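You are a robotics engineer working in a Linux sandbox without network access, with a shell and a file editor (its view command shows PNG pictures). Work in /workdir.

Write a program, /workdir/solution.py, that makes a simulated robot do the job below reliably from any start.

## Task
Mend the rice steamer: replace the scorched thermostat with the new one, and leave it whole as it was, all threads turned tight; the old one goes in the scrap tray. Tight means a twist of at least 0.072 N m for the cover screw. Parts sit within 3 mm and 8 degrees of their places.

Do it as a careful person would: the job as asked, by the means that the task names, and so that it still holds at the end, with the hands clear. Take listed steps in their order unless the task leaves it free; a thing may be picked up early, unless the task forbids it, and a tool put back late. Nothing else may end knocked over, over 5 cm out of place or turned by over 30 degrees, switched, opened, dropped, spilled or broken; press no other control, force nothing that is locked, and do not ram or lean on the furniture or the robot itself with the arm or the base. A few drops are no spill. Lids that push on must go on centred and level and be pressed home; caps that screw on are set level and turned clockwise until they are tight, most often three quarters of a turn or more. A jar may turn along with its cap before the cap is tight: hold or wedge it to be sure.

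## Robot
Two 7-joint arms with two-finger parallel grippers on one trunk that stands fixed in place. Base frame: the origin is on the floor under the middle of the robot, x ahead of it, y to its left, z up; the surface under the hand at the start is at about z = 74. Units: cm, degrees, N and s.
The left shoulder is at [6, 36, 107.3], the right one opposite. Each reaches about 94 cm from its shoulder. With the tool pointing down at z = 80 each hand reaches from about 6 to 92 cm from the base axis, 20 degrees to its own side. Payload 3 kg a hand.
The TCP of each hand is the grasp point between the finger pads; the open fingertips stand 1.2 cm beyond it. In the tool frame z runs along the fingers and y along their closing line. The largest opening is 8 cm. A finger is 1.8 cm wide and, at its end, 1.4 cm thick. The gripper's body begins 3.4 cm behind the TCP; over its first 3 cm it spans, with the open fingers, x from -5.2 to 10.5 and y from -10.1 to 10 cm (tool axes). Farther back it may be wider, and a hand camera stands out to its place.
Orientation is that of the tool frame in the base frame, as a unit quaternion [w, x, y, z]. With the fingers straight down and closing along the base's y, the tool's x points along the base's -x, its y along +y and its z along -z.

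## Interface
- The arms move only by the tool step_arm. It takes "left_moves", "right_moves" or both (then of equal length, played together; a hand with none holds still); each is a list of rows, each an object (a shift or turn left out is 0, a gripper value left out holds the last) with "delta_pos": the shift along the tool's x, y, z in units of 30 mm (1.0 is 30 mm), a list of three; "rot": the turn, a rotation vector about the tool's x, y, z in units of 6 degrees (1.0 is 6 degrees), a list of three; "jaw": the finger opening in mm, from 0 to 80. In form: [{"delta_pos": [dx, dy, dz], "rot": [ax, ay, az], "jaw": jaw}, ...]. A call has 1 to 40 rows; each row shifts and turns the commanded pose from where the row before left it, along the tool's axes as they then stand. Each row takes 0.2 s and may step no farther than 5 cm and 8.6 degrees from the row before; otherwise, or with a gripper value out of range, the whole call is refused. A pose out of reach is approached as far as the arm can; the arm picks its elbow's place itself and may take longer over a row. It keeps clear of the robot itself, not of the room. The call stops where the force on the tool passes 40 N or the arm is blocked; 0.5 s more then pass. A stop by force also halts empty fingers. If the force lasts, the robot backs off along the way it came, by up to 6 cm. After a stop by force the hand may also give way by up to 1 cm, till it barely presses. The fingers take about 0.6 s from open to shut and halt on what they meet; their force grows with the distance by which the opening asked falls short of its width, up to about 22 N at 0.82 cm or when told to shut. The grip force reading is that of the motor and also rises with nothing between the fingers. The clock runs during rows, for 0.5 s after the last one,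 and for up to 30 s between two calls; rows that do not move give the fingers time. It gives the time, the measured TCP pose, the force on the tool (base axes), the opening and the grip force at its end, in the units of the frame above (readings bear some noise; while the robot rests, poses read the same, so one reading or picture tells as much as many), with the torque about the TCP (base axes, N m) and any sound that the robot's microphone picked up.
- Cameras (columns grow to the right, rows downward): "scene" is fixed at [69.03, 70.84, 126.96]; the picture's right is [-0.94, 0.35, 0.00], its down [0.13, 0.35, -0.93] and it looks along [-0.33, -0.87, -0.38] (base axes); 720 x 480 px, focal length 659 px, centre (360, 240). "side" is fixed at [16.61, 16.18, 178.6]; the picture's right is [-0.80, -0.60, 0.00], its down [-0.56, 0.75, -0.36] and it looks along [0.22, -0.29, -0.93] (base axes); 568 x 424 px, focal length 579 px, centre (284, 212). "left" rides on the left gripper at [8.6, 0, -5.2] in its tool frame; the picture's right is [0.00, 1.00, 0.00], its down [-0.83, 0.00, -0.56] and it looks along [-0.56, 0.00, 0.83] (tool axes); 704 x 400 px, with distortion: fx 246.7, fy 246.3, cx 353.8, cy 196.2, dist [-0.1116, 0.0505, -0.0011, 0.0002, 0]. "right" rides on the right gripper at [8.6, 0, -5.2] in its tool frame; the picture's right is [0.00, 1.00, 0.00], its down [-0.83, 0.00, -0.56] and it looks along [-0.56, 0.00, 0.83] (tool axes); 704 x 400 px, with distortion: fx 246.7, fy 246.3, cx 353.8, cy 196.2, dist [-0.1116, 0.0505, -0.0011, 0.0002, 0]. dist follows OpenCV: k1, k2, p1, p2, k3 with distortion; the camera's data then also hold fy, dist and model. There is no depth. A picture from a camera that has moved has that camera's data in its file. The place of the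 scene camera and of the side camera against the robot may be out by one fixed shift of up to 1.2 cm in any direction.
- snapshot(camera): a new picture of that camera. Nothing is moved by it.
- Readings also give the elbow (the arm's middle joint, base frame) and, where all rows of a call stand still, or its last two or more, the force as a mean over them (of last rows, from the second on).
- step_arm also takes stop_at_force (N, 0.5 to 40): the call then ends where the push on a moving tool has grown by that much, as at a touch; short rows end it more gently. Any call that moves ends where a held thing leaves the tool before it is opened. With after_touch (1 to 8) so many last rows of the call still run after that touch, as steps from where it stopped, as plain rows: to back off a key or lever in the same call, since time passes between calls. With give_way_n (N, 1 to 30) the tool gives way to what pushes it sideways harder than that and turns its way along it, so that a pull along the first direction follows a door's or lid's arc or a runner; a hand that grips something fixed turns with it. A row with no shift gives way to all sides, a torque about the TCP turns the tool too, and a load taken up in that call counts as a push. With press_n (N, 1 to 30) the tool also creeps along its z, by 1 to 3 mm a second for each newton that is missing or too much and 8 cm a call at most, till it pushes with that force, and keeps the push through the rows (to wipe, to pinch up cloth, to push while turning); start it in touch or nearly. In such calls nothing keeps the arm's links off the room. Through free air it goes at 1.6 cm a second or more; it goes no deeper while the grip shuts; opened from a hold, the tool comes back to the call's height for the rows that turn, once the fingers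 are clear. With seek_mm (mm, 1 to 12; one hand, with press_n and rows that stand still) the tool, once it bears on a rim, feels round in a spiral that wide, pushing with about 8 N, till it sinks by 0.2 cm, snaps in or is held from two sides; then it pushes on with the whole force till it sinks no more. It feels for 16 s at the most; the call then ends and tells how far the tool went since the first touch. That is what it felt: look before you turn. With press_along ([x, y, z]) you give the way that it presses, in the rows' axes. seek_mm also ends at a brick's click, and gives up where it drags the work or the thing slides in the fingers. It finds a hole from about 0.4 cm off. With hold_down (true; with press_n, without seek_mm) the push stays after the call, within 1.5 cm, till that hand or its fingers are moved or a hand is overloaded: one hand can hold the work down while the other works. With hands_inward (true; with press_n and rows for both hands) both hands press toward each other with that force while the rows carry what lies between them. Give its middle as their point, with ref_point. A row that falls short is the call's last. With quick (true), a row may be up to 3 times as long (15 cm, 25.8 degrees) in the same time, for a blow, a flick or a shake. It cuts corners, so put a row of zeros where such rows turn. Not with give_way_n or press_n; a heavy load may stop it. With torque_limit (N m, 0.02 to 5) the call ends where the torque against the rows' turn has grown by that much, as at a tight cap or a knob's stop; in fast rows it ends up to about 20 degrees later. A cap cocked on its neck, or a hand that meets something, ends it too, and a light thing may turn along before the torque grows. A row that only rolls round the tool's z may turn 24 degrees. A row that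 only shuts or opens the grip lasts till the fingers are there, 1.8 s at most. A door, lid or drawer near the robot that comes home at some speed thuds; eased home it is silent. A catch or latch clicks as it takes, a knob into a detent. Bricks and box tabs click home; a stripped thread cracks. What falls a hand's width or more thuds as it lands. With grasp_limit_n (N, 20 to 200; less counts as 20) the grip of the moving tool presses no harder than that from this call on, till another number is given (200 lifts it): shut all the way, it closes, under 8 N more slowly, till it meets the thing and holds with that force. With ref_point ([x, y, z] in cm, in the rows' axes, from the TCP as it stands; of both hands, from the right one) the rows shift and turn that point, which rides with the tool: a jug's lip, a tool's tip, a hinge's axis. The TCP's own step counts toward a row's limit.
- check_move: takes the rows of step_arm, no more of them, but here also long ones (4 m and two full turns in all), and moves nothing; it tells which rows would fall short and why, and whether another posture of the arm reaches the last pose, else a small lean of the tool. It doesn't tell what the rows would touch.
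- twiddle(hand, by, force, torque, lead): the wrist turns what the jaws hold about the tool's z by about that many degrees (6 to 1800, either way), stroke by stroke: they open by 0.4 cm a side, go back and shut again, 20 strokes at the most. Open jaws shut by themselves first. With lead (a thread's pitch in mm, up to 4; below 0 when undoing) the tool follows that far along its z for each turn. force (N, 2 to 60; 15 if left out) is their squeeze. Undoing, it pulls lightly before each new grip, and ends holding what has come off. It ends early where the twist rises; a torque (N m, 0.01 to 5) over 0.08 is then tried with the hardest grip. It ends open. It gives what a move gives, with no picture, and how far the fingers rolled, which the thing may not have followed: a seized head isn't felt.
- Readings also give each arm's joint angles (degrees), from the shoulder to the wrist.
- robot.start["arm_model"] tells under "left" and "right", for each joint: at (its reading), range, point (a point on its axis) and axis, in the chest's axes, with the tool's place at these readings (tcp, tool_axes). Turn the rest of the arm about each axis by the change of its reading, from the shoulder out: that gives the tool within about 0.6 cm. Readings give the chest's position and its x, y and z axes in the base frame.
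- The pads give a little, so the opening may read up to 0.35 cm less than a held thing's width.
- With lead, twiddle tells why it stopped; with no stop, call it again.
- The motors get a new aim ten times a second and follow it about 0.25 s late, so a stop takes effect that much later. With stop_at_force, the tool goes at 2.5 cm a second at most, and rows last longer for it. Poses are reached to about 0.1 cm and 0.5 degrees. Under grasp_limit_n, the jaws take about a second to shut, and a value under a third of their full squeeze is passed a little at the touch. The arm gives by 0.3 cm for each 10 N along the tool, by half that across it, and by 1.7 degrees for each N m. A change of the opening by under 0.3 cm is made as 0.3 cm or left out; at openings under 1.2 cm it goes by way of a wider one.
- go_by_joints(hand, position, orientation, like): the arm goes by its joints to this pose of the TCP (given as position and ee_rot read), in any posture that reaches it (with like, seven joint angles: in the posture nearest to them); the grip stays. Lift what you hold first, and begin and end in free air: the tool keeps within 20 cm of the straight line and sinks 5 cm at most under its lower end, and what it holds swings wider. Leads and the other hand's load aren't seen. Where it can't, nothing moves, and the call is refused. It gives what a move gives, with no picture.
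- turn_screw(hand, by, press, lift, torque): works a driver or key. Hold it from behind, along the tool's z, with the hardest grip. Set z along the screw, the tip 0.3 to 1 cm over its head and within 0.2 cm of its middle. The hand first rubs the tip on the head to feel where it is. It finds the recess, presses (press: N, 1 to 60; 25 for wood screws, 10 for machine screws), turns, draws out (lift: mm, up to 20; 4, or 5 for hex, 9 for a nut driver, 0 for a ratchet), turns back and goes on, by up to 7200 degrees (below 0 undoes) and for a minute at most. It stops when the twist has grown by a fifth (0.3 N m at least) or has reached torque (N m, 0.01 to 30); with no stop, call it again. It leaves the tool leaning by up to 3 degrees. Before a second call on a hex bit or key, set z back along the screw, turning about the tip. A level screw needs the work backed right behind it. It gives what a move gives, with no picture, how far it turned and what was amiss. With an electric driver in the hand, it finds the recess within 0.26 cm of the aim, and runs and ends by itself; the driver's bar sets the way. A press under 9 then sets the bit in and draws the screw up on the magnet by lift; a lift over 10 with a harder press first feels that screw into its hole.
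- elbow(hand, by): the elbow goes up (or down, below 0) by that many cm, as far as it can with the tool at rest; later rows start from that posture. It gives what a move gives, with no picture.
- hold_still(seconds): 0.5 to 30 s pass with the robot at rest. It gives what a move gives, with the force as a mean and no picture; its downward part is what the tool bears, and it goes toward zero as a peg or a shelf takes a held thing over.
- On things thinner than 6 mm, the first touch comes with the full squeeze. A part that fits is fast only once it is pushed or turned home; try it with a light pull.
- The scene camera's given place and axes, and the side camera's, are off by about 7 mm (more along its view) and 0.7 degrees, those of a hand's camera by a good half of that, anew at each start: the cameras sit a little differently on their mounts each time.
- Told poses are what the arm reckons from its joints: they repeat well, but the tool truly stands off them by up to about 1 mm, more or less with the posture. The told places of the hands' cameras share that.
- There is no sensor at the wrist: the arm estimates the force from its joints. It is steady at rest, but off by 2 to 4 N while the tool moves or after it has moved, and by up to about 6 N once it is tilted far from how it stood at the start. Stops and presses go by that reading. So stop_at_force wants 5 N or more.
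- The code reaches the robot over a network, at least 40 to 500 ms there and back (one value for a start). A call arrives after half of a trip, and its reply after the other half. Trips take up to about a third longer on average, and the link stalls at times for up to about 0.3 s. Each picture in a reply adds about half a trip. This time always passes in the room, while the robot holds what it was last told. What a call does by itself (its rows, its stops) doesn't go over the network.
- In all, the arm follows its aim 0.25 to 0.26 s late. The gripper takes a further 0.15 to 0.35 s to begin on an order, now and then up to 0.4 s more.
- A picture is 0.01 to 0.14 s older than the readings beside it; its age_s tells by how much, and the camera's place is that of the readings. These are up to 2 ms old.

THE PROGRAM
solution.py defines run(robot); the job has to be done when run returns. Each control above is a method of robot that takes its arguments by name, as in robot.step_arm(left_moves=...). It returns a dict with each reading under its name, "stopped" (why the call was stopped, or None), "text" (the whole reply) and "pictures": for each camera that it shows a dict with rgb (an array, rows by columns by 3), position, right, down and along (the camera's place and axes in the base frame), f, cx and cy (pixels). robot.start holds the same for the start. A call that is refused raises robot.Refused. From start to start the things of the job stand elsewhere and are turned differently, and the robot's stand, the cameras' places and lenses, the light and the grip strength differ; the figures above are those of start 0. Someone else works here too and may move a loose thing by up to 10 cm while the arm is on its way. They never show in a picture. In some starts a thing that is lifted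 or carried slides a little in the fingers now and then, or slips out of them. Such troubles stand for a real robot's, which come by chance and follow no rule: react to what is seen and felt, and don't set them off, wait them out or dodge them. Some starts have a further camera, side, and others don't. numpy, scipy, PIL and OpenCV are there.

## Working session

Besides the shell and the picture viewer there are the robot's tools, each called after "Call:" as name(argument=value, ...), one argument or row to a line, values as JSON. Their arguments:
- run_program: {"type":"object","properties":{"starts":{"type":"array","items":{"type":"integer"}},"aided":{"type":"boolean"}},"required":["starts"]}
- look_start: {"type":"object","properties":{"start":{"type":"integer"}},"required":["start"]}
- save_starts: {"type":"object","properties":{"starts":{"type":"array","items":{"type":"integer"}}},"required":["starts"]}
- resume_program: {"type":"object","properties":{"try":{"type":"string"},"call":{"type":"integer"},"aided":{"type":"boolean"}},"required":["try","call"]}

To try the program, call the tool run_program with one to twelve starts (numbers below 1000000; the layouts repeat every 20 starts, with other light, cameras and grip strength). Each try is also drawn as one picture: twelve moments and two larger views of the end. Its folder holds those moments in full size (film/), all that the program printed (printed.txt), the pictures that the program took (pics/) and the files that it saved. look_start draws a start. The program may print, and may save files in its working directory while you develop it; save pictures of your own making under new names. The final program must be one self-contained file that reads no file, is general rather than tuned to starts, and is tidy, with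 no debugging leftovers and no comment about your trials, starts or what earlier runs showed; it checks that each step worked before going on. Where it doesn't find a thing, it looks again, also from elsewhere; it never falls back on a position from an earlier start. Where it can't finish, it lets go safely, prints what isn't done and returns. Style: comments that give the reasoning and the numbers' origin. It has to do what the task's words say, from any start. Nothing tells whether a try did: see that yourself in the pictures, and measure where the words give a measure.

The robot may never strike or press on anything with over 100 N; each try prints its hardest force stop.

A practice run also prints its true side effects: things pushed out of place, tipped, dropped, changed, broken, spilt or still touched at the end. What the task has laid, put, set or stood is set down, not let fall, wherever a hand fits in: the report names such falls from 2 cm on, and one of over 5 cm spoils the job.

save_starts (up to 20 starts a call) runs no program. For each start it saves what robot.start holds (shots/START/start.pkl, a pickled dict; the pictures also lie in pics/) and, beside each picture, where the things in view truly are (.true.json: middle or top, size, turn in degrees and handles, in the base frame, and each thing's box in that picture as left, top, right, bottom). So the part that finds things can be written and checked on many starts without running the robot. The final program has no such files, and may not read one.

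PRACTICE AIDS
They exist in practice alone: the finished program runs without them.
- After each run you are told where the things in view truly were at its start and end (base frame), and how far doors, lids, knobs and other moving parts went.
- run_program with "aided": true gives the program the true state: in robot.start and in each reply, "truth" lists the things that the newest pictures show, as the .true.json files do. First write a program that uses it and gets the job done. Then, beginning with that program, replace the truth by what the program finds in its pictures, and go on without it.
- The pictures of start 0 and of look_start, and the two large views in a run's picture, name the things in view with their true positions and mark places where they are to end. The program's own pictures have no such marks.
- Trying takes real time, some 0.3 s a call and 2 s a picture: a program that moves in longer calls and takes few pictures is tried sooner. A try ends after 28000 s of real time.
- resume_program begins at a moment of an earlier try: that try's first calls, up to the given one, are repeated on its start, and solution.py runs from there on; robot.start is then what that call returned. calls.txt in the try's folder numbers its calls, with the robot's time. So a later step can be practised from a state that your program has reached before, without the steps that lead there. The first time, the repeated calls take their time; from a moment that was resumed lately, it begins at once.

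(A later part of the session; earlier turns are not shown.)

```bash
cd /workdir && python3 dev/brief.py 033 | cut -c1-230 | grep -v "^  q"; S='s/ J\[.*E\[[^]]*\]//; s/the commanded pose.*//; s/the force on the tool changed.*/touch/'; for s in 133 135 138 146; do echo == $s; grep -B3 "PRINT.*slipped" runs/033_start$s/log.txt | sed -E "$S" | cut -c1-200; done
```

```text
== 033_start132 [' 1125 END elbow -0.29']
     506    UNWIND right [-23.5   8.8  32.  124.3  -6.4  48.9  13. ] [  3.8   3.4   4.1 121.6  -0.5  55.4   8.7] [ 60.46 -28.48  27.06] None
== 033_start133 [' 1177 END elbow -0.69']
       3     l find_steamer/park/travel n10 [55.   44.   28.03] y-0.0 F [ 0.3 -0.1 -0.8] Tz -0.02 gap 8.0 J[ 0 -6 -9] J7 -8.4 E[ 11  37 140]    EXTRA head pan, tilt: [-4.1, 
       5     r find_steamer/travel n9 [42.97 -5.99 35.02] y-0.4 F [ 1.6  1.4 -0.5] Tz 0.21 gap 8.0 J[22 -1 12] J7 30.9 E[ 12 -32 139]    EXTRA head pan, tilt: [-4.1, 46.8]
      11     r make_way/park/travel n11 [ 55.1  -30.93  27.89] y-0.1 F [ 1.8 -0.1 -0.3] Tz 0.11 gap 8.0 J[ 8 -7 -2] J7 5.8 E[ 11 -36 140]    EXTRA head pan, tilt: [-4.1, 46.
      13     l calibrate/jaws n2 [54.99 43.98 28.03] y-0.0 F [ 0.  -0.4 -1.3] Tz -0.04 gap 0.0 J[ 0 -6 -9] J7 -8.4 E[ 11  37 140]    EXTRA head pan, tilt: [-4.1, 46.8]
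      16     l calibrate/hover/travel n12 [57.58  8.68 22.98] y-0.0 F [0.2 1.6 0.1] Tz 0.03 gap 0.0 J[18 12 10] J7 29.8 E[ 19  30 137]    EXTRA head pan, tilt: [-4.1, 46.8]
      24     l calibrate/touch n45 [57.58  8.18 17.51] y-0.0 F [ 0.  -0.3  1.3] Tz 0.06 gap 0.0 J[19 17 10] J7 31.2 E[ 22  29 135]   STOP in row 3 the force on the tool chan
      25     l calibrate/touch n18 [57.57  8.18 17.51] y-0.0 F [ 0.3 -0.2  1.4] Tz 0.03 gap 0.0 J[19 17 10] J7 31.2 E[ 22  29 135]   STOP in row 3 the force on the tool chan
      26     l calibrate/travel n5 [57.77  7.88 21.98] y-0.1 F [ 0.1 -0.6  0. ] Tz -0.03 gap 7.95 J[19 14 10] J7 30.6 E[ 20  30 136]    EXTRA head pan, tilt: [-4.1, 46.8]
      28     l calibrate/travel n6 [57.68 16.85 28.03] y-0.1 F [-0.1 -0.1  0. ] Tz -0.07 gap 7.95 J[13  3  7] J7 20.6 E[ 15  33 139]    EXTRA head pan, tilt: [-4.1, 46.8]
      32     l calibrate/travel n12 [49.75  7.78 28.01] y-89.8 F [ 0.9  0.7 -0.8] Tz -0.04 gap 7.95 J[17 -2 16] J7 -57.5 E[ 12  32 139]    EXTRA head pan, tilt: [-4.1, 46.8]
      34     l calibrate/travel n6 [57.78  7.85 21.99] y-90.0 F [-0.9  1.5 -0.7] Tz 0.03 gap 7.95 J[16 14 14] J7 -58.9 E[ 20  30 136]    EXTRA head pan, tilt: [-4.1, 46.8]
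      36     l calibrate/travel n9 [57.71  7.86 22.01] y-180.0 F [ 1.7 -0.5  0.1] Tz 0.06 gap 7.95 J[ 6 14 24] J7 -146.4 E[ 21  31 136]    EXTRA head pan, tilt: [-4.1, 46.8]
      38     l calibrate/travel n6 [57.69 16.84 28.03] y-180.0 F [ 0.5  0.2 -0.3] Tz 0.13 gap 7.95 J[-1  3 21] J7 -158.7 E[ 15  33 139]    EXTRA head pan, tilt: [-4.1, 46.8]
      43     l calibrate/travel n15 [57.74  7.86 26.94] y-0.0 F [-0.3  1.2  0.6] Tz 0.02 gap 7.95 J[10 10 20] J7 31.6 E[ 19  31 137]    EXTRA head pan, tilt: [-4.1, 46.8]
      46     l survey/travel n9 [60.72 28.59 27.99] y-0.2 F [-0.2  1.1 -0.1] Tz 0.18 gap 7.95 J[-3 18 11] J7 8.1 E[ 24  35 135]    EXTRA head pan, tilt: [-4.1, 46.8]
      49     l make_way/park/travel n8 [54.99 44.   28.07] y0.2 F [ 1.3  1.2 -0.1] Tz -0.06 gap 7.95 J[-12  -6   3] J7 -9.3 E[ 11  37 140]    EXTRA head pan, tilt: [-4.1, 46
      51     r calibrate/jaws n2 [ 55.09 -30.92  27.88] y-0.1 F [1.6 1.7 1. ] Tz 0.07 gap 0.0 J[ 8 -6 -2] J7 5.8 E[ 11 -36 140]    EXTRA head pan, tilt: [-4.1, 46.8]
      54     r calibrate/hover/travel n13 [57.8   8.61 23.02] y-0.2 F [1.7 1.4 1.1] Tz 0.07 gap 0.0 J[30 29 13] J7 44.9 E[ 24 -23 131]    EXTRA head pan, tilt: [-4.1, 46.8]
      61     r calibrate/touch n45 [57.8   8.56 17.5 ] y0.1 F [ 1.9 -0.3  1.2] Tz 0.2 gap 0.0 J[30 33 12] J7 45.3 E[ 26 -22 130]   STOP in row 3 the force on the tool change
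      62     r calibrate/touch n18 [57.8   8.56 17.5 ] y0.1 F [ 1.9 -0.6  0.9] Tz 0.16 gap 0.0 J[30 33 12] J7 45.3 E[ 26 -22 130]   STOP in row 3 the force on the tool chang
      64     r calibrate/travel n5 [57.63  8.58 22.01] y0.2 F [ 3.1 -1.   0.7] Tz 0.12 gap 8.0 J[30 29 12] J7 44.9 E[ 24 -23 131]    EXTRA head pan, tilt: [-4.1, 46.8]
      66     r calibrate/travel n6 [57.54 -0.41 28.01] y0.2 F [ 1.   0.4 -0.8] Tz 0.21 gap 8.0 J[24 16 12] J7 36.9 E[ 20 -28 136]    EXTRA head pan, tilt: [-4.1, 46.8]
      69     r calibrate/travel n11 [49.71  8.69 28.  ] y89.8 F [2.5 1.5 0.7] Tz 0.08 gap 8.0 J[23 17 25] J7 -38.7 E[ 20 -27 135]    EXTRA head pan, tilt: [-4.1, 46.8]
      71     r calibrate/travel n6 [57.6   8.57 21.96] y89.8 F [ 2.4 -1.  -1.4] Tz 0.06 gap 8.0 J[23 31 22] J7 -41.8 E[ 26 -24 131]    EXTRA head pan, tilt: [-4.1, 46.8]
      73     r calibrate/travel n9 [57.59  8.59 21.96] y179.9 F [0.2 0.8 1. ] Tz 0.18 gap 8.0 J[11 34 36] J7 -126.0 E[ 28 -27 130]    EXTRA head pan, tilt: [-4.1, 46.8]
      75     r calibrate/travel n6 [57.63 -0.4  27.98] y179.9 F [ 2.  -0.2 -0.1] Tz 0.0 gap 8.0 J[-1 20 40] J7 -136.1 E[ 23 -31 135]    EXTRA head pan, tilt: [-4.1, 46.8]
      80     r calibrate/travel n15 [57.56  8.59 27.  ] y-0.0 F [ 3.  -0.6 -0.1] Tz 0.12 gap 8.0 J[26 27 18] J7 46.1 E[ 24 -24 132]    EXTRA head pan, tilt: [-4.1, 46.8]
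      83     r survey/travel n9 [ 60.91 -11.31  28.04] y0.4 F [ 1.8 -0.4 -1.2] Tz 0.12 gap 8.0 J[ 9 27 15] J7 23.1 E[ 27 -30 132]    EXTRA head pan, tilt: [-4.1, 46.8]
      87     r fetch_driver/pick/jaws n2 [ 60.91 -11.31  28.03] y0.4 F [ 1.7 -0.3 -1.3] Tz 0.11 gap 2.64 J[ 9 27 15] J7 23.1 E[ 27 -30 132]    EXTRA head pan, tilt: [-4.1, 4
      90     r pick/hover/travel n14 [41.69 -2.65 22.  ] y89.2 F [2.  0.1 2.7] Tz 0.21 gap 2.64 J[ 4 -5 38] J7 -56.5 E[  9 -31 139]    EXTRA head pan, tilt: [-4.1, 46.8]
      92     r hover/travel/move n6 [41.81 -2.69  6.89] y89.6 F [ 1.8 -0.8 -0.3] Tz 0.17 gap 2.64 J[ 9 20 29] J7 -39.5 E[ 23 -29 134]    EXTRA head pan, tilt: [-4.1, 46.8]
      95     r lift/grasp/move n3 [41.78 -3.07  3.94] y89.6 F [ 2.2 -1.  -0.2] Tz 0.12 gap 2.64 J[14 24 24] J7 -36.3 E[ 25 -28 133]    EXTRA head pan, tilt: [-4.1, 46.8]
      96     r grasp/settle/move n3 [41.67 -3.05  3.83] y89.6 F [ 2.9 -0.4  0.4] Tz 0.14 gap 2.64 J[14 25 23] J7 -36.2 E[ 25 -28 133]    EXTRA head pan, tilt: [-4.1, 46.8]
      98     r lift/grasp/move n7 [41.77 -2.78  1.44] y89.6 F [ 1.6 -0.8  1.4] Tz 0.2 gap 2.64 J[17 29 20] J7 -34.8 E[ 26 -27 131]    EXTRA head pan, tilt: [-4.1, 46.8]
     100     r grasp/settle/move n3 [41.73 -2.67  1.45] y89.5 F [ 1.7 -0.9  0.3] Tz 0.17 gap 2.64 J[18 28 19] J7 -33.8 E[ 26 -26 131]    EXTRA head pan, tilt: [-4.1, 46.8]
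     101     r grasp/close/jaws n2 [41.72 -2.68  1.43] y89.5 F [ 1.6 -1.3  0.2] Tz 0.17 gap 0.52 J[18 28 19] J7 -33.7 E[ 26 -26 131]    EXTRA head pan, tilt: [-4.1, 46.8]
     102     r lift/grasp/close n1 [41.72 -2.68  1.43] y89.5 F [ 1.6 -1.3  0.2] Tz 0.17 gap 0.52 J[18 28 19] J7 -33.7 E[ 26 -26 131]    EXTRA head pan, tilt: [-4.1, 46.8]
     103     r fetch_driver/pick/lift n5 [41.72 -2.68  2.18] y89.5 F [ 1.1 -0.5 -0.8] Tz 0.07 gap 0.52 J[18 27 20] J7 -34.2 E[ 26 -27 132]    EXTRA head pan, tilt: [-4.1, 46
     105     r pick/lift/move n5 [41.74 -2.72  4.42] y89.5 F [ 1.4  0.  -1. ] Tz 0.16 gap 0.52 J[14 24 24] J7 -36.0 E[ 24 -28 133]    EXTRA head pan, tilt: [-4.1, 46.8]
     108     r fetch_driver/hand_over/travel n13 [44.99 -0.01 31.1 ] y90.4 F [ 1.1 -1.2 -0.9] Tz 0.06 gap 0.52 J[ 11 -11  25] J7 -103.1 E[  7 -32 140]    EXTRA head pan, til
     112     l fetch_driver/hand_over/travel n13 [44.99  9.55 39.92] y-0.1 F [ 0.3 -0.2  3.2] Tz -0.13 gap 4.96 J[ 11 -25  10] J7 -7.0 E[  0  36 139]    EXTRA head pan, tilt
     115     l hand_over/grasp/move n4 [44.9   5.77 36.33] y0.2 F [0.3 1.3 3.2] Tz 0.08 gap 4.96 J[ 13 -20  13] J7 -8.5 E[  2  35 140]    EXTRA head pan, tilt: [-4.1, 46.8]
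     117     l hand_over/grasp/move n7 [44.94  4.   34.54] y0.9 F [0.  0.5 3.2] Tz 0.12 gap 4.96 J[ 15 -17  15] J7 -9.4 E[  4  34 140]    EXTRA head pan, tilt: [-4.1, 46.8]
     118     l grasp/settle/move n3 [44.94  4.01 34.55] y0.3 F [-0.1  0.8  3.2] Tz 0.08 gap 4.96 J[ 15 -17  15] J7 -10.1 E[  4  34 140]    EXTRA head pan, tilt: [-4.1, 46.8]
     120     l grasp/close/jaws n2 [44.94  4.02 34.54] y0.3 F [0.  0.9 3.2] Tz 0.08 gap 3.16 J[ 15 -17  15] J7 -10.1 E[  4  34 140]    EXTRA head pan, tilt: [-4.1, 46.8]
     121     l grasp/close/jaws n2 [44.94  4.02 34.58] y0.3 F [-0.2  1.2  3.3] Tz 0.07 gap 3.1 J[ 15 -17  15] J7 -10.1 E[  4  34 140]    EXTRA head pan, tilt: [-4.1, 46.8]
     122     l hand_over/grasp/close n1 [44.94  4.01 34.58] y0.3 F [-0.3  1.1  3.1] Tz 0.09 gap 3.1 J[ 15 -17  15] J7 -10.1 E[  4  34 140]    EXTRA head pan, tilt: [-4.1, 46
     123     r hand_over/release/jaws n2 [44.97 -0.02 31.12] y90.5 F [ 0.7 -1.8  0.9] Tz 0.13 gap 2.64 J[ 11 -11  24] J7 -103.2 E[  7 -32 140]    EXTRA head pan, tilt: [-4.1
     125     r hand_over/release/move n6 [44.94 -5.68 36.7 ] y90.5 F [ 1.1  0.8 -0.4] Tz 0.13 gap 2.64 J[  8 -21  18] J7 -99.6 E[  2 -34 140]    EXTRA head pan, tilt: [-4.1,
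     128     r hand_over/park/travel n11 [ 55.02 -30.95  27.94] y90.5 F [1.3 0.7 1.5] Tz 0.16 gap 2.64 J[-12  -7  17] J7 -86.7 E[ 10 -34 140]    EXTRA head pan, tilt: [-4.1,
     130     l begin_screw/gauge_driver/travel n9 [54.81 22.71 27.05] y0.1 F [-0.1  0.9  0. ] Tz 0.02 gap 3.1 J[-1 -4 16] J7 14.4 E[ 12  34 139]    EXTRA head pan, tilt: [-4
     132     l begin_screw/gauge_driver/travel n6 [57.63 14.4  26.93] y0.1 F [ 0.3  1.8 -0.1] Tz -0.05 gap 3.1 J[ 3  5 20] J7 24.3 E[ 16  33 138]    EXTRA head pan, tilt: [-
     134     l gauge_driver/travel/move n3 [57.69 14.35 23.86] y0.1 F [0.  1.  0.6] Tz 0.0 gap 3.1 J[ 4  8 20] J7 25.1 E[ 18  33 138]    EXTRA head pan, tilt: [-4.1, 46.8]
     136     l begin_screw/gauge_driver/touch n15 [57.71 14.36 22.34] y0.1 F [0.6 1.1 1.7] Tz -0.02 gap 3.1 J[ 4  9 19] J7 25.5 E[ 19  32 137]   STOP in row 1 the force on t
     138     l begin_screw/gauge_driver/touch n7 [57.72 14.36 22.34] y0.1 F [0.4 1.3 1.7] Tz 0.0 gap 3.1 J[ 4  9 19] J7 25.5 E[ 19  32 137]   STOP in row 3 the force on the 
     139     l begin_screw/gauge_driver/move n3 [57.67 14.38 23.58] y0.1 F [0.3 0.5 1. ] Tz -0.04 gap 3.1 J[ 4  8 19] J7 25.3 E[ 18  32 138]    EXTRA head pan, tilt: [-4.1, 
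     140     l begin_screw/gauge_driver/move n3 [57.72 15.93 23.68] y0.1 F [ 0.5 -0.7  0.9] Tz -0.11 gap 3.1 J[ 3  7 19] J7 23.4 E[ 17  33 138]    EXTRA head pan, tilt: [-4.
     143     l undo/begin_screw n11 [57.74 15.98 23.64] y139.9 F [ 0.  -0.4  1.3] Tz -0.01 gap 3.1 J[-10   8  31] J7 -195.3 E[ 18  34 138]    EXTRA head pan, tilt: [-4.1, 46
     144     l undo/stroke n3 [57.74 15.89 23.71] y139.8 F [ 0.4 -0.1  0.3] Tz -0.05 gap 3.1 J[-10   8  31] J7 -195.3 E[ 18  34 138]    EXTRA head pan, tilt: [-4.1, 46.8]
     146     l enter/set_tip/move n3 [57.94 16.23 22.94] y139.8 F [ 1.6  0.4 -0.1] Tz -0.01 gap 3.1 J[-10   9  31] J7 -195.3 E[ 18  34 137]    EXTRA head pan, tilt: [-4.1, 4
     147     l set_tip/settle/move n3 [58.04 16.23 22.91] y139.8 F [1.  0.6 0.5] Tz -0.02 gap 3.1 J[-10   9  31] J7 -195.2 E[ 18  34 137]    EXTRA head pan, tilt: [-4.1, 46.
     148     l stroke/enter/set_tip n5 [57.98 16.19 22.54] y139.8 F [-1.2  1.7  7.4] Tz -0.04 gap 3.1 J[-10   9  31] J7 -195.1 E[ 19  34 137]  screw [57.8, 16.1, 89.9] y-90.
     154     l undo/stroke n23 [57.95 16.02 22.48] y52.6 F [-4.4  1.   6.9] Tz -0.04 gap 3.1 J[11  8 10] J7 74.7 E[ 18  32 137]  screw [57.8, 16.1, 89.9] y148.0 t0 ; screw [
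     155     l undo/draw_out n3 [58.03 15.99 23.05] y49.5 F [ 0.1  0.6 -1.9] Tz 0.07 gap 3.1 J[11  8 10] J7 71.9 E[ 18  32 138]    EXTRA head pan, tilt: [-4.1, 46.8]
     158     l undo/stroke n15 [58.03 16.02 23.05] y139.8 F [-0.8  0.   0.1] Tz -0.07 gap 3.1 J[-6  8 27] J7 -195.9 E[ 18  33 138]    EXTRA head pan, tilt: [-4.1, 46.8]
     160     l enter/set_tip/move n3 [58.03 16.23 23.07] y139.8 F [ 0.1 -0.2  0.4] Tz 0.01 gap 3.1 J[-6  8 27] J7 -196.1 E[ 18  34 137]    EXTRA head pan, tilt: [-4.1, 46.8]
     161     l set_tip/settle/move n3 [58.03 16.11 23.04] y139.7 F [-0.1  0.7  1.3] Tz -0.01 gap 3.1 J[-6  8 27] J7 -195.4 E[ 18  33 138]    EXTRA head pan, tilt: [-4.1, 46.
     163     l stroke/enter/set_tip n5 [57.93 16.15 22.58] y139.8 F [-1.1  2.2  7.8] Tz 0.03 gap 3.1 J[-6  9 27] J7 -195.2 E[ 18  33 137]  screw [57.8, 16.1, 89.9] y146.0 t0
     168     l undo/stroke n23 [57.95 15.99 22.53] y52.6 F [-3.1  0.9  8.4] Tz 0.02 gap 3.1 J[14  8  8] J7 74.8 E[ 18  32 137]  screw [57.8, 16.1, 90.0] y59.0 t0 ; screw [57
     169     l undo/draw_out n3 [57.94 15.98 23.16] y49.5 F [ 0.3  1.  -0.6] Tz -0.02 gap 3.1 J[14  7  8] J7 72.0 E[ 18  32 138]    EXTRA head pan, tilt: [-4.1, 46.8]
     173     l undo/stroke n15 [57.94 16.01 23.13] y139.8 F [0.1 0.  0. ] Tz 0.05 gap 3.1 J[-3  8 25] J7 -195.8 E[ 18  33 138]    EXTRA head pan, tilt: [-4.1, 46.8]
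     174     l enter/set_tip/move n3 [58.04 16.12 23.11] y139.8 F [-0.1 -0.3 -0.2] Tz 0.06 gap 3.1 J[-3  8 25] J7 -196.0 E[ 18  33 137]    EXTRA head pan, tilt: [-4.1, 46.8]
     176     l set_tip/settle/move n3 [58.04 16.12 23.11] y139.8 F [-0.1 -0.3 -0.2] Tz 0.06 gap 3.1 J[-3  8 25] J7 -196.0 E[ 18  33 137]    EXTRA head pan, tilt: [-4.1, 46.8
     177     l stroke/enter/set_tip n5 [57.95 16.2  22.64] y139.8 F [-1.5  1.3  6.4] Tz 0.04 gap 3.1 J[-3  8 25] J7 -196.4 E[ 18  33 138]  screw [57.8, 16.1, 90.0] y57.0 t0 
     182     l undo/stroke n23 [57.91 15.99 22.61] y52.8 F [-3.1  1.3  9. ] Tz 0.02 gap 3.1 J[15  8  6] J7 74.5 E[ 18  32 138]  screw [57.8, 16.1, 90.1] y-31.0 t0 ; screw [5
     184     l undo/draw_out n3 [57.9  16.01 23.16] y49.7 F [-0.1  0.3  0.2] Tz -0.07 gap 3.1 J[15  7  6] J7 71.5 E[ 18  32 138]    EXTRA head pan, tilt: [-4.1, 46.8]
     187     l undo/stroke n15 [57.97 16.08 23.21] y139.8 F [ 0.3  0.3 -0.7] Tz -0.07 gap 3.1 J[-2  8 23] J7 -196.7 E[ 18  33 138]    EXTRA head pan, tilt: [-4.1, 46.8]
     189     l enter/set_tip/move n3 [58.08 16.06 23.19] y139.8 F [ 0.6  0.8 -1.1] Tz 0.01 gap 3.1 J[-1  8 23] J7 -196.1 E[ 18  33 137]    EXTRA head pan, tilt: [-4.1, 46.8]
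     190     l set_tip/settle/move n3 [57.99 16.18 23.17] y139.8 F [ 0.9  0.3 -1.1] Tz 0.03 gap 3.1 J[-2  8 23] J7 -196.2 E[ 18  33 138]    EXTRA head pan, tilt: [-4.1, 46.8
     192     l stroke/enter/set_tip n5 [57.96 16.19 22.58] y139.8 F [-2.6  0.1  8.9] Tz 0.08 gap 3.1 J[-2  8 23] J7 -196.6 E[ 18  33 137]  screw [57.8, 16.1, 90.1] y-34.0 t0
     197     l undo/stroke n23 [57.93 16.   22.63] y52.8 F [-1.5  0.6  8.3] Tz 0.04 gap 3.1 J[16  8  5] J7 74.5 E[ 18  32 137]  screw [57.8, 16.1, 90.1] y-121.0 t0 ; screw [
     198     l undo/draw_out n3 [57.96 16.12 23.21] y49.7 F [ 0.9 -0.4 -0.6] Tz -0.05 gap 3.1 J[16  7  5] J7 71.0 E[ 18  32 138]    EXTRA head pan, tilt: [-4.1, 46.8]
     202     l undo/stroke n15 [57.92 16.03 23.2 ] y139.9 F [-0.2  1.4 -0.8] Tz -0.07 gap 3.1 J[-1  8 22] J7 -196.3 E[ 18  33 138]    EXTRA head pan, tilt: [-4.1, 46.8]
     203     l enter/set_tip/move n3 [58.08 16.18 23.19] y139.9 F [-0.5  1.3 -0.5] Tz -0.06 gap 3.1 J[-1  8 22] J7 -196.4 E[ 18  33 138]    EXTRA head pan, tilt: [-4.1, 46.8
     205     l stroke/enter/set_tip n5 [58.08 16.13 22.74] y139.9 F [-3.7  2.8  9.7] Tz 0.04 gap 3.1 J[-1  9 22] J7 -196.3 E[ 18  33 137]  screw [57.8, 16.1, 90.1] y-124.0 t
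     210     l undo/stroke n23 [57.99 15.98 22.7 ] y52.7 F [-4.3  2.6  9.3] Tz 0.19 gap 3.1 J[17  8  4] J7 74.2 E[ 18  32 137]  screw [57.9, 16.1, 90.2] y149.0 t0 ; screw [5
< truncated lines 90-2245 >
...543     r make_way/park/travel n12 [ 54.93 -31.13  27.93] y-0.1 F [ 0.6  0.6 -0.2] Tz 0.11 gap 1.61 J[-17  -8  22] J7 3.0 E[ 10 -34 140]    EXTRA head pan, tilt: [-3.5,
     545     l take_out_spring/jaws n2 [54.88 44.01 28.01] y0.1 F [ 1.4 -0.6  0.9] Tz -0.13 gap 3.22 J[ 0 -7 -9] J7 -8.5 E[ 10  37 140]    EXTRA head pan, tilt: [-3.5, 49.7]
     548     l take_out_spring/hover/travel n11 [52.82 13.54 22.01] y0.2 F [-0.6 -0.4  2.2] Tz -0.07 gap 3.22 J[16  2 10] J7 26.4 E[ 15  32 139]    EXTRA head pan, tilt: [-3
     549     l hover/travel/move n3 [52.88 13.5  18.64] y0.7 F [ 2.6 -0.9  1.9] Tz -0.12 gap 3.22 J[16  6 10] J7 27.3 E[ 17  32 138]    EXTRA head pan, tilt: [-3.5, 49.7]
     552     l lift/grasp/move n3 [52.75 13.52 15.64] y0.2 F [ 1.1 -0.3  2.6] Tz 0.06 gap 3.22 J[16  9 10] J7 27.7 E[ 18  31 137]    EXTRA head pan, tilt: [-3.5, 49.7]
     553     l grasp/settle/move n3 [52.94 13.54 15.7 ] y0.2 F [0.7 0.  2.3] Tz -0.1 gap 3.22 J[16 10 10] J7 27.6 E[ 18  31 137]    EXTRA head pan, tilt: [-3.5, 49.7]
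     556     l lift/grasp/move n8 [52.77 13.52 13.19] y0.2 F [-0.3 -0.9  1.9] Tz -0.03 gap 3.22 J[16 12  9] J7 28.4 E[ 20  31 136]    EXTRA head pan, tilt: [-3.5, 49.7]
     557     l grasp/settle/move n3 [52.91 13.62 13.19] y0.2 F [ 0.5 -2.   1.5] Tz -0.03 gap 3.22 J[16 12  9] J7 28.2 E[ 20  31 136]    EXTRA head pan, tilt: [-3.5, 49.7]
     558     l grasp/close/jaws n2 [52.91 13.62 13.19] y0.2 F [ 0.4 -2.2  1.5] Tz -0.03 gap 2.44 J[16 12  9] J7 28.2 E[ 20  31 136]    EXTRA head pan, tilt: [-3.5, 49.7]
     560     l grasp/close/jaws n2 [52.91 13.62 13.19] y0.2 F [ 0.4 -2.2  1.5] Tz -0.03 gap 2.35 J[16 12  9] J7 28.2 E[ 20  31 136]    EXTRA head pan, tilt: [-3.5, 49.7]
     560     l lift/grasp/close n1 [52.91 13.62 13.19] y0.2 F [ 0.3 -1.8  1.6] Tz -0.03 gap 2.35 J[16 12  9] J7 28.2 E[ 20  31 136]    EXTRA head pan, tilt: [-3.5, 49.7]
     562     l take_out_spring/lift n5 [52.88 13.61 13.95] y0.2 F [-0.3 -1.   0.3] Tz -0.21 gap 2.35 J[16 12  9] J7 28.0 E[ 19  31 137]  spring [52.9, 13.7, 88.4] y-90.0 t1 
     564     l take_out_spring/lift/move n5 [52.85 13.62 16.24] y0.2 F [ 0.7 -1.9  0.3] Tz -0.09 gap 2.35 J[16  9 10] J7 27.4 E[ 18  31 137]  spring [52.9, 13.6, 90.7] y-90.
     567     l make_way/park/travel n13 [55.13 44.01 28.09] y0.2 F [ 1.4 -0.1  0.4] Tz -0.08 gap 2.35 J[ 0 -6 -9] J7 -8.1 E[ 11  37 140]  spring [55.1, 44.0, 102.5] y-90.0 t
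     569     r scrap_old/pick/jaws n2 [ 54.95 -31.04  27.93] y-0.1 F [ 0.1 -0.6 -0.3] Tz 0.14 gap 4.81 J[-17  -8  22] J7 3.1 E[ 10 -34 140]    EXTRA head pan, tilt: [-3.5, 4
     572     r pick/hover/travel n15 [52.92 13.38 22.02] y0.3 F [-0.7  1.   1. ] Tz 0.11 gap 4.81 J[17 33 36] J7 58.6 E[ 27 -25 130]    EXTRA head pan, tilt: [-3.5, 49.7]
     574     r hover/travel/move n4 [52.88 13.55 17.99] y0.3 F [-0.6  0.8 -0.3] Tz 0.06 gap 4.81 J[18 37 35] J7 60.5 E[ 28 -24 129]    EXTRA head pan, tilt: [-3.5, 49.7]
     577     r lift/grasp/move n3 [52.67 13.67 14.82] y0.3 F [0.4 0.1 1.4] Tz 0.11 gap 4.81 J[19 40 34] J7 61.5 E[ 29 -24 127]    EXTRA head pan, tilt: [-3.5, 49.7]
     578     r grasp/settle/move n3 [52.69 13.66 14.91] y0.3 F [0.9 0.3 1. ] Tz 0.03 gap 4.81 J[18 39 34] J7 61.4 E[ 29 -24 127]    EXTRA head pan, tilt: [-3.5, 49.7]
     580     r lift/grasp/move n8 [52.74 13.63 12.38] y0.7 F [-0.8  0.1  0.6] Tz 0.21 gap 4.81 J[19 42 32] J7 61.6 E[ 29 -23 126]    EXTRA head pan, tilt: [-3.5, 49.7]
     581     r grasp/settle/move n3 [52.65 13.59 12.39] y0.2 F [-0.4 -0.2 -0.6] Tz 0.12 gap 4.81 J[19 41 33] J7 62.0 E[ 29 -23 126]    EXTRA head pan, tilt: [-3.5, 49.7]
     583     r grasp/close/jaws n2 [52.64 13.6  12.38] y0.2 F [-0.3 -0.1 -0.5] Tz 0.13 gap 3.82 J[19 41 33] J7 62.0 E[ 29 -23 126]    EXTRA head pan, tilt: [-3.5, 49.7]
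     584     r grasp/close/jaws n2 [52.64 13.6  12.38] y0.2 F [-0.2 -0.4 -0.5] Tz 0.12 gap 3.66 J[19 41 33] J7 62.0 E[ 29 -23 126]    EXTRA head pan, tilt: [-3.5, 49.7]
     585     r lift/grasp/close n1 [52.64 13.6  12.38] y0.2 F [-0.4 -0.1 -0.4] Tz 0.11 gap 3.66 J[19 41 33] J7 62.0 E[ 29 -23 126]    EXTRA head pan, tilt: [-3.5, 49.7]
     587     r scrap_old/pick/lift n5 [52.65 13.61 13.21] y0.2 F [ 1.8  1.  -0.3] Tz -0.09 gap 3.66 J[19 40 33] J7 61.8 E[ 29 -23 127]  scorch [52.9, 13.5, 88.0] y-90.0 t0  
     588     r pick/lift/move n5 [52.6  13.62 15.34] y0.2 F [ 0.1 -0.2 -1.5] Tz 0.0 gap 3.66 J[18 39 34] J7 61.1 E[ 28 -24 128]  scorch [52.8, 13.6, 90.1] y-90.0 t0  EXTRA h
     591     r scrap_old/hover/travel n11 [ 42.81 -11.9   22.17] y-0.1 F [ 0.3  0.8 -0.5] Tz 0.16 gap 3.66 J[ -4 -13  37] J7 25.4 E[  6 -31 140]  scorch [43.0, -12.0, 96.9] 
     593     r hover/travel/move n6 [ 42.66 -11.84   8.28] y-0.1 F [-0.2  0.5 -0.6] Tz 0.16 gap 3.63 J[-4 12 34] J7 46.6 E[ 20 -32 137]  scorch [42.9, -11.9, 83.1] y-90.0 t0
     595     r scrap_old/set_down/travel n4 [ 42.93 -11.9    8.25] y-0.1 F [-0.2 -0.2 -0.6] Tz 0.12 gap 3.63 J[-4 12 34] J7 46.5 E[ 20 -32 137]  scorch [43.1, -11.9, 83.0] y
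     596     r set_down/travel/move n3 [ 42.84 -11.96   5.27] y0.5 F [-1.2  0.4 -0.4] Tz 0.11 gap 3.63 J[ 0 18 28] J7 51.4 E[ 23 -32 135]  scorch [43.0, -12.0, 80.0] y-89.0 
     600     r scrap_old/set_down/touch n22 [ 42.95 -11.96   2.79] y-0.1 F [ 0.9 -0.3  1.2] Tz 0.19 gap 3.63 J[ 5 22 22] J7 55.8 E[ 25 -31 134]  scorch [43.1, -12.0, 77.5] y
     601     r scrap_old/set_down/touch n10 [ 42.89 -11.86   2.76] y-0.1 F [ 0.3 -0.2  0. ] Tz 0.09 gap 3.63 J[ 5 22 22] J7 55.8 E[ 25 -31 134]  scorch [43.1, -11.9, 77.6] y
     603     r set_down/release/jaws n2 [ 42.89 -11.87   2.76] y-0.2 F [-0.1  0.1 -0.1] Tz 0.06 gap 4.83 J[ 5 22 22] J7 55.8 E[ 25 -31 134]    EXTRA head pan, tilt: [-3.5, 4
     604     r set_down/release/move n5 [ 42.89 -11.86   8.26] y-0.2 F [ 0.8  0.2 -1.3] Tz -0.1 gap 4.83 J[-3 12 33] J7 45.9 E[ 20 -32 137]    EXTRA head pan, tilt: [-3.5, 4
     606     r put_in/pick/jaws n2 [ 42.89 -11.86   8.24] y-0.2 F [ 0.8  0.1 -1.3] Tz -0.09 gap 4.83 J[-3 12 33] J7 45.9 E[ 20 -32 137]    EXTRA head pan, tilt: [-3.5, 49.7]
     609     r pick/hover/travel n11 [59.09 -5.9  21.91] y-15.2 F [-0.1 -0.4 -0.4] Tz -0.03 gap 4.83 J[-3 20 35] J7 54.2 E[ 23 -32 135]    EXTRA head pan, tilt: [-3.5, 49.7]
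     611     r hover/travel/move n6 [59.07 -5.73  7.91] y-14.7 F [ 0.8 -0.4  0.4] Tz 0.11 gap 4.83 J[ 1 35 29] J7 61.6 E[ 30 -31 129]    EXTRA head pan, tilt: [-3.5, 49.7]
  MOVED   611   SPOT new thermostat [62.3   3.03  0.  ] y0.0 l0.0 moved 9.43 [0.01, 0.03, 0.03, 0.01, 0.02, 0.07, 0.07
     615     r pick/hover/travel n16 [62.34  2.94 21.94] y135.0 F [0.5 0.3 0.6] Tz 0.07 gap 4.83 J[-7 42 54] J7 -80.1 E[ 31 -32 127]    EXTRA head pan, tilt: [-3.5, 49.7]
     617     r travel/unwind/move n4 [62.3   2.91 27.06] y135.0 F [1.5 1.1 0.9] Tz -0.13 gap 4.83 J[-7 39 55] J7 -81.8 E[ 30 -32 129]    EXTRA head pan, tilt: [-3.5, 49.7]
     618    UNWIND right [ -6.9  42.2  53.6  90.6 -36.4  65.8 -80.1] [  6.2  30.9  35.6  88.5 -18.8  66.5 -89.6] [62.33  2.91 27.05] None
     620     r hover/travel/move n7 [62.33  3.09 10.01] y135.1 F [ 0.4 -1.2  4.3] Tz 0.13 gap 4.83 J[10 44 30] J7 -85.6 E[ 32 -28 125]   STOP in row 6 the force on the tool 
     620 PRINT Trying again: the right hand was stopped on its way.
     621     r put_in/pick/jaws n2 [62.33  3.09 10.02] y135.1 F [ 0.4 -0.5  4.3] Tz 0.1 gap 4.83 J[10 44 30] J7 -85.5 E[ 32 -28 125]    EXTRA head pan, tilt: [-3.5, 49.7] / 
     622     r pick/hover/travel n4 [62.35  3.06 10.05] y135.0 F [1.1 0.5 5. ] Tz 0.04 gap 4.83 J[10 44 30] J7 -85.2 E[ 32 -27 125]    EXTRA head pan, tilt: [-3.5, 49.7] / s
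     624     r hover/travel/move n3 [62.5   3.23  9.78] y135.7 F [ 2.3 -1.1  1.2] Tz -0.01 gap 4.83 J[ 8 44 31] J7 -87.1 E[ 32 -28 125]   STOP in row 3 the force on the tool
     624 PRINT Trying again: the right hand was stopped on its way.
     625     r put_in/pick/jaws n2 [62.51  3.21  9.81] y135.7 F [ 1.6 -2.3  2.1] Tz 0.06 gap 4.83 J[ 9 44 30] J7 -86.8 E[ 32 -28 125]    EXTRA head pan, tilt: [-3.5, 49.7] /
     626     r pick/hover/travel n4 [62.47  2.92  9.91] y134.5 F [ 2.7 -1.5  2.4] Tz -0.03 gap 4.83 J[10 44 29] J7 -84.8 E[ 32 -27 125]    EXTRA head pan, tilt: [-3.5, 49.7]
     627     r hover/travel/move n3 [62.39  2.92  7.95] y135.2 F [ 8.  -4.4  4.2] Tz 0.25 gap 4.83 J[10 46 29] J7 -85.2 E[ 32 -27 124]    EXTRA head pan, tilt: [-3.5, 49.7] 
     629     r lift/grasp/move n3 [62.35  2.89  7.44] y135.2 F [ 0.1 -0.5  0.4] Tz 0.1 gap 4.83 J[10 46 28] J7 -85.1 E[ 33 -27 124]   STOP in row 1 the force on the tool cha
     630     r lift/grasp/jaws n2 [62.36  2.9   7.48] y135.2 F [-0.3  0.2  0.5] Tz 0.07 gap 4.83 J[10 46 28] J7 -85.1 E[ 33 -27 124]    EXTRA head pan, tilt: [-3.5, 49.7] / 
     631     r lift/grasp/move n3 [62.39  2.92  8.01] y135.2 F [0.5 0.  0.4] Tz 0.04 gap 4.83 J[10 46 29] J7 -85.2 E[ 33 -27 124]    EXTRA head pan, tilt: [-3.5, 49.7] / sto
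     631 PRINT Trying again: the right hand was stopped on its way.
     632     r put_in/pick/jaws n2 [62.39  2.92  8.  ] y135.2 F [0.2 0.1 0.4] Tz 0.03 gap 4.83 J[10 46 29] J7 -85.2 E[ 33 -27 124]    EXTRA head pan, tilt: [-3.5, 49.7] / st
     634     r pick/hover/travel n4 [62.38  2.93  7.99] y135.2 F [ 2.4 -1.8  0. ] Tz 0.03 gap 4.83 J[10 46 29] J7 -85.2 E[ 33 -27 124]    EXTRA head pan, tilt: [-3.5, 49.7] 
     636     r lift/grasp/move n3 [62.37  2.91  6.07] y134.7 F [ 4.2 -2.2 -0.5] Tz -0.01 gap 4.83 J[11 48 28] J7 -84.4 E[ 33 -27 123]   STOP in row 1 the force on the tool c
     637     r lift/grasp/jaws n2 [62.36  2.91  6.07] y134.7 F [ 5.  -3.  -1.2] Tz -0.02 gap 4.83 J[11 48 28] J7 -84.3 E[ 33 -27 123]    EXTRA head pan, tilt: [-3.5, 49.7] /
     638     r lift/grasp/move n3 [62.26  2.9   7.81] y135.1 F [ 4.7 -3.  -3.6] Tz 0.01 gap 4.83 J[11 46 28] J7 -84.6 E[ 32 -27 124]    EXTRA head pan, tilt: [-3.5, 49.7] / 
     638 PRINT Stopped: the right hand was stopped on its way. Not done: seat the new thermostat; put back the spring; put back the lever; put back the cover; tighten the fi
     642     r make_way/park/travel n16 [ 55.07 -30.95  28.13] y135.3 F [ 1.3  0.4 -0.1] Tz 0.03 gap 4.83 J[-20  -7  25] J7 -132.3 E[ 10 -34 140]    EXTRA head pan, tilt: [-
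     644     l set_aside/set_down/travel n7 [41.72 45.58 22.01] y-0.1 F [1.8 0.2 3.4] Tz -0.11 gap 2.35 J[ -5 -23 -11] J7 -10.5 E[  1  37 140]  spring [41.7, 45.6, 96.4] y-9
     646     l set_down/travel/move n7 [41.8 45.6  3.9] y-0.2 F [ 1.7 -1.   3. ] Tz 0.01 gap 2.35 J[-4 12 -8] J7 -23.3 E[ 20  38 137]  spring [41.8, 45.6, 78.3] y-90.0 t1  E
     649     l set_aside/set_down/touch n23 [41.83 45.56  2.39] y-0.2 F [ 0.7 -1.   2.1] Tz 0.07 gap 2.35 J[-6 15 -5] J7 -24.9 E[ 22  38 136]  spring [41.8, 45.6, 76.8] y-90
     650     l set_aside/set_down/touch n15 [41.83 45.55  2.38] y-0.2 F [-0.4  0.5  1.7] Tz 0.08 gap 2.35 J[-6 15 -5] J7 -24.9 E[ 22  39 136]  spring [41.8, 45.6, 76.8] y-90
     651     l set_aside/set_down/touch n15 [41.84 45.55  2.37] y-0.2 F [ 0.8 -0.7  3.6] Tz -0.01 gap 2.35 J[-6 15 -5] J7 -24.9 E[ 22  39 136]  spring [41.8, 45.6, 76.8] y-9
     652     l set_aside/set_down/touch n15 [41.83 45.54  2.36] y-0.2 F [-1.1 -0.9  2.7] Tz -0.02 gap 2.35 J[-6 15 -5] J7 -24.9 E[ 22  39 136]  spring [41.8, 45.6, 76.8] y-9
     654     l set_down/release/jaws n2 [41.86 45.64  2.35] y-0.2 F [-0.4 -0.6  2.5] Tz -0.04 gap 3.24 J[-6 15 -5] J7 -25.0 E[ 22  39 136]    EXTRA head pan, tilt: [-3.5, 49
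     655     l set_down/release/move n5 [41.8  45.61  7.84] y-0.2 F [ 1.8 -1.8 -1.1] Tz -0.2 gap 3.24 J[ -1   3 -14] J7 -17.0 E[ 16  38 138]    EXTRA head pan, tilt: [-3.5, 
     658     l clear_hands/park/travel n11 [55.06 44.02 28.02] y-0.1 F [ 1.6 -0.9  0.2] Tz -0.03 gap 3.24 J[  1  -6 -10] J7 -8.3 E[ 11  37 140]    EXTRA head pan, tilt: [-3.
== 033_start149 [' 1221 END elbow -0.9']
     648    UNWIND right [ -9.6  22.5  43.4 110.5 -19.3  54.7  43.4] [  4.6  14.9  27.8 108.4  -8.2  58.8  36.1] [58.64 -5.19 26.97] None
== 133
  510     r lift/grasp/close n1 [54.53  8.62 14.53] y0.1 F [ 0.4 -0.5  1.8] Tz 0.26 gap 0.52    EXTRA head pan, tilt: [-4.1, 46.8]
  512     r take_out_lever/pick/lift n5 [54.61  8.61 15.37] y-0.0 F [ 1.  -0.3 -0.2] Tz -0.04 gap 0.52  lever [54.7, 8.6, 89.7] y-90.0 t0  EXTRA head pan, tilt: [-4.1, 46.8]
  513     r pick/lift/move n5 [54.52  8.61 17.5 ] y-0.0 F [ 0.8 -1.4  1. ] Tz 0.15 gap 0.0   STOP in row 5 the held thing left the tool; 
  513 PRINT Trying again: the lever slipped out of the fingers.
== 135
  598     r lift/grasp/close n1 [53.02  3.5  12.44] y-0.2 F [-1.2 -2.2  0.9] Tz -0.05 gap 3.6    
  600     r scrap_old/pick/lift n5 [53.06  3.55 13.25] y-0.2 F [-1.1 -2.1 -0.7] Tz -0.09 gap 3.6  scorch [53.0, 3.6, 88.0] y-90.0 t0  
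  601     r pick/lift/move n5 [52.94  3.51 15.45] y-0.2 F [ 0.4 -0.6 -2.6] Tz -0.11 gap 0.0   STOP in row 4 the held thing left the tool; 
  601 PRINT Trying again: the old thermostat slipped out of the fingers.
== 138
  489     r take_out_lever/pick/lift n5 [54.41  8.55 15.29] y0.1 F [ 0.3  0.2 -1.4] Tz -0.18 gap 0.51  lever [54.6, 8.5, 89.6] y-90.0 t0  
  490     r pick/lift/move n5 [54.35  8.54 17.54] y0.1 F [ 0.   1.6 -1.7] Tz -0.23 gap 0.51  lever [54.6, 8.5, 91.9] y-90.0 t0  
  493     r set_aside/set_down/travel n13 [ 60.34 -21.79  22.06] y-0.3 F [1.4 0.7 0.4] Tz -0.08 gap 0.0   STOP in row 1 the held thing left the tool; 
  493 PRINT Trying again: the lever slipped out of the fingers.
== 146
  579     r take_out_lever/pick/lift n5 [54.26 13.44 15.32] y0.3 F [-0.2 -0.4 -1.4] Tz -0.2 gap 0.51  lever [54.7, 13.4, 89.6] y-90.0 t0  EXTRA head pan, tilt: [-0.5, 47.6]
  581     r pick/lift/move n5 [54.17 13.43 17.6 ] y0.3 F [-0.5 -0.7 -1.3] Tz -0.25 gap 0.51  lever [54.6, 13.4, 91.9] y-90.0 t0  EXTRA head pan, tilt: [-0.5, 47.6]
  584     r set_aside/set_down/travel n13 [ 59.02 -10.88  21.97] y0.3 F [ 1.  -1.   0.6] Tz 0.11 gap 0.0   STOP in row 9 the held thing left the tool; 
  584 PRINT Trying again: the lever slipped out of the fingers.
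--
  670     r scrap_old/pick/lift n5 [57.73 13.39 13.21] y0.5 F [ 0.1 -0.5 -1.2] Tz -0.2 gap 3.69  scorch [57.9, 13.4, 88.0] y-90.0 t0  EXTRA head pan, tilt: [-0.5, 47.6]
  672     r pick/lift/move n5 [57.71 13.37 15.39] y0.5 F [ 0.7 -0.5 -0.8] Tz -0.12 gap 3.69  scorch [57.9, 13.4, 90.2] y-90.0 t0  EXTRA head pan, tilt: [-0.5, 47.6]
  674     r scrap_old/hover/travel n11 [56.16  9.44 21.99] y0.5 F [-0.5 -1.7  0. ] Tz -0.09 gap 0.0   STOP in row 4 the held thing left the tool; 
  674 PRINT Trying again: the old thermostat slipped out of the fingers.
--
  738     r pick/lift/move n5 [69.44 -6.45  5.47] y0.5 F [-0.5 -0.6 -1.1] Tz -0.27 gap 3.63  new th [69.5, -6.5, 80.2] y-108.0 t0  EXTRA head pan, tilt: [-0.5, 47.6]
  742     r put_in/hover/travel n13 [57.82 13.48 21.97] y0.1 F [-0.2 -0.9 -0.8] Tz -0.19 gap 3.63  new th [57.9, 13.5, 96.7] y-108.0 t1  EXTRA head pan, tilt: [-0.5, 47.6]
  743     r hover/travel/move n4 [57.84 13.4  17.88] y-0.2 F [-0.8 -1.5 -0.1] Tz -0.06 gap 2.24   STOP in row 4 the held thing left the tool; 
  743 PRINT Trying again: the new thermostat slipped out of the fingers.
```

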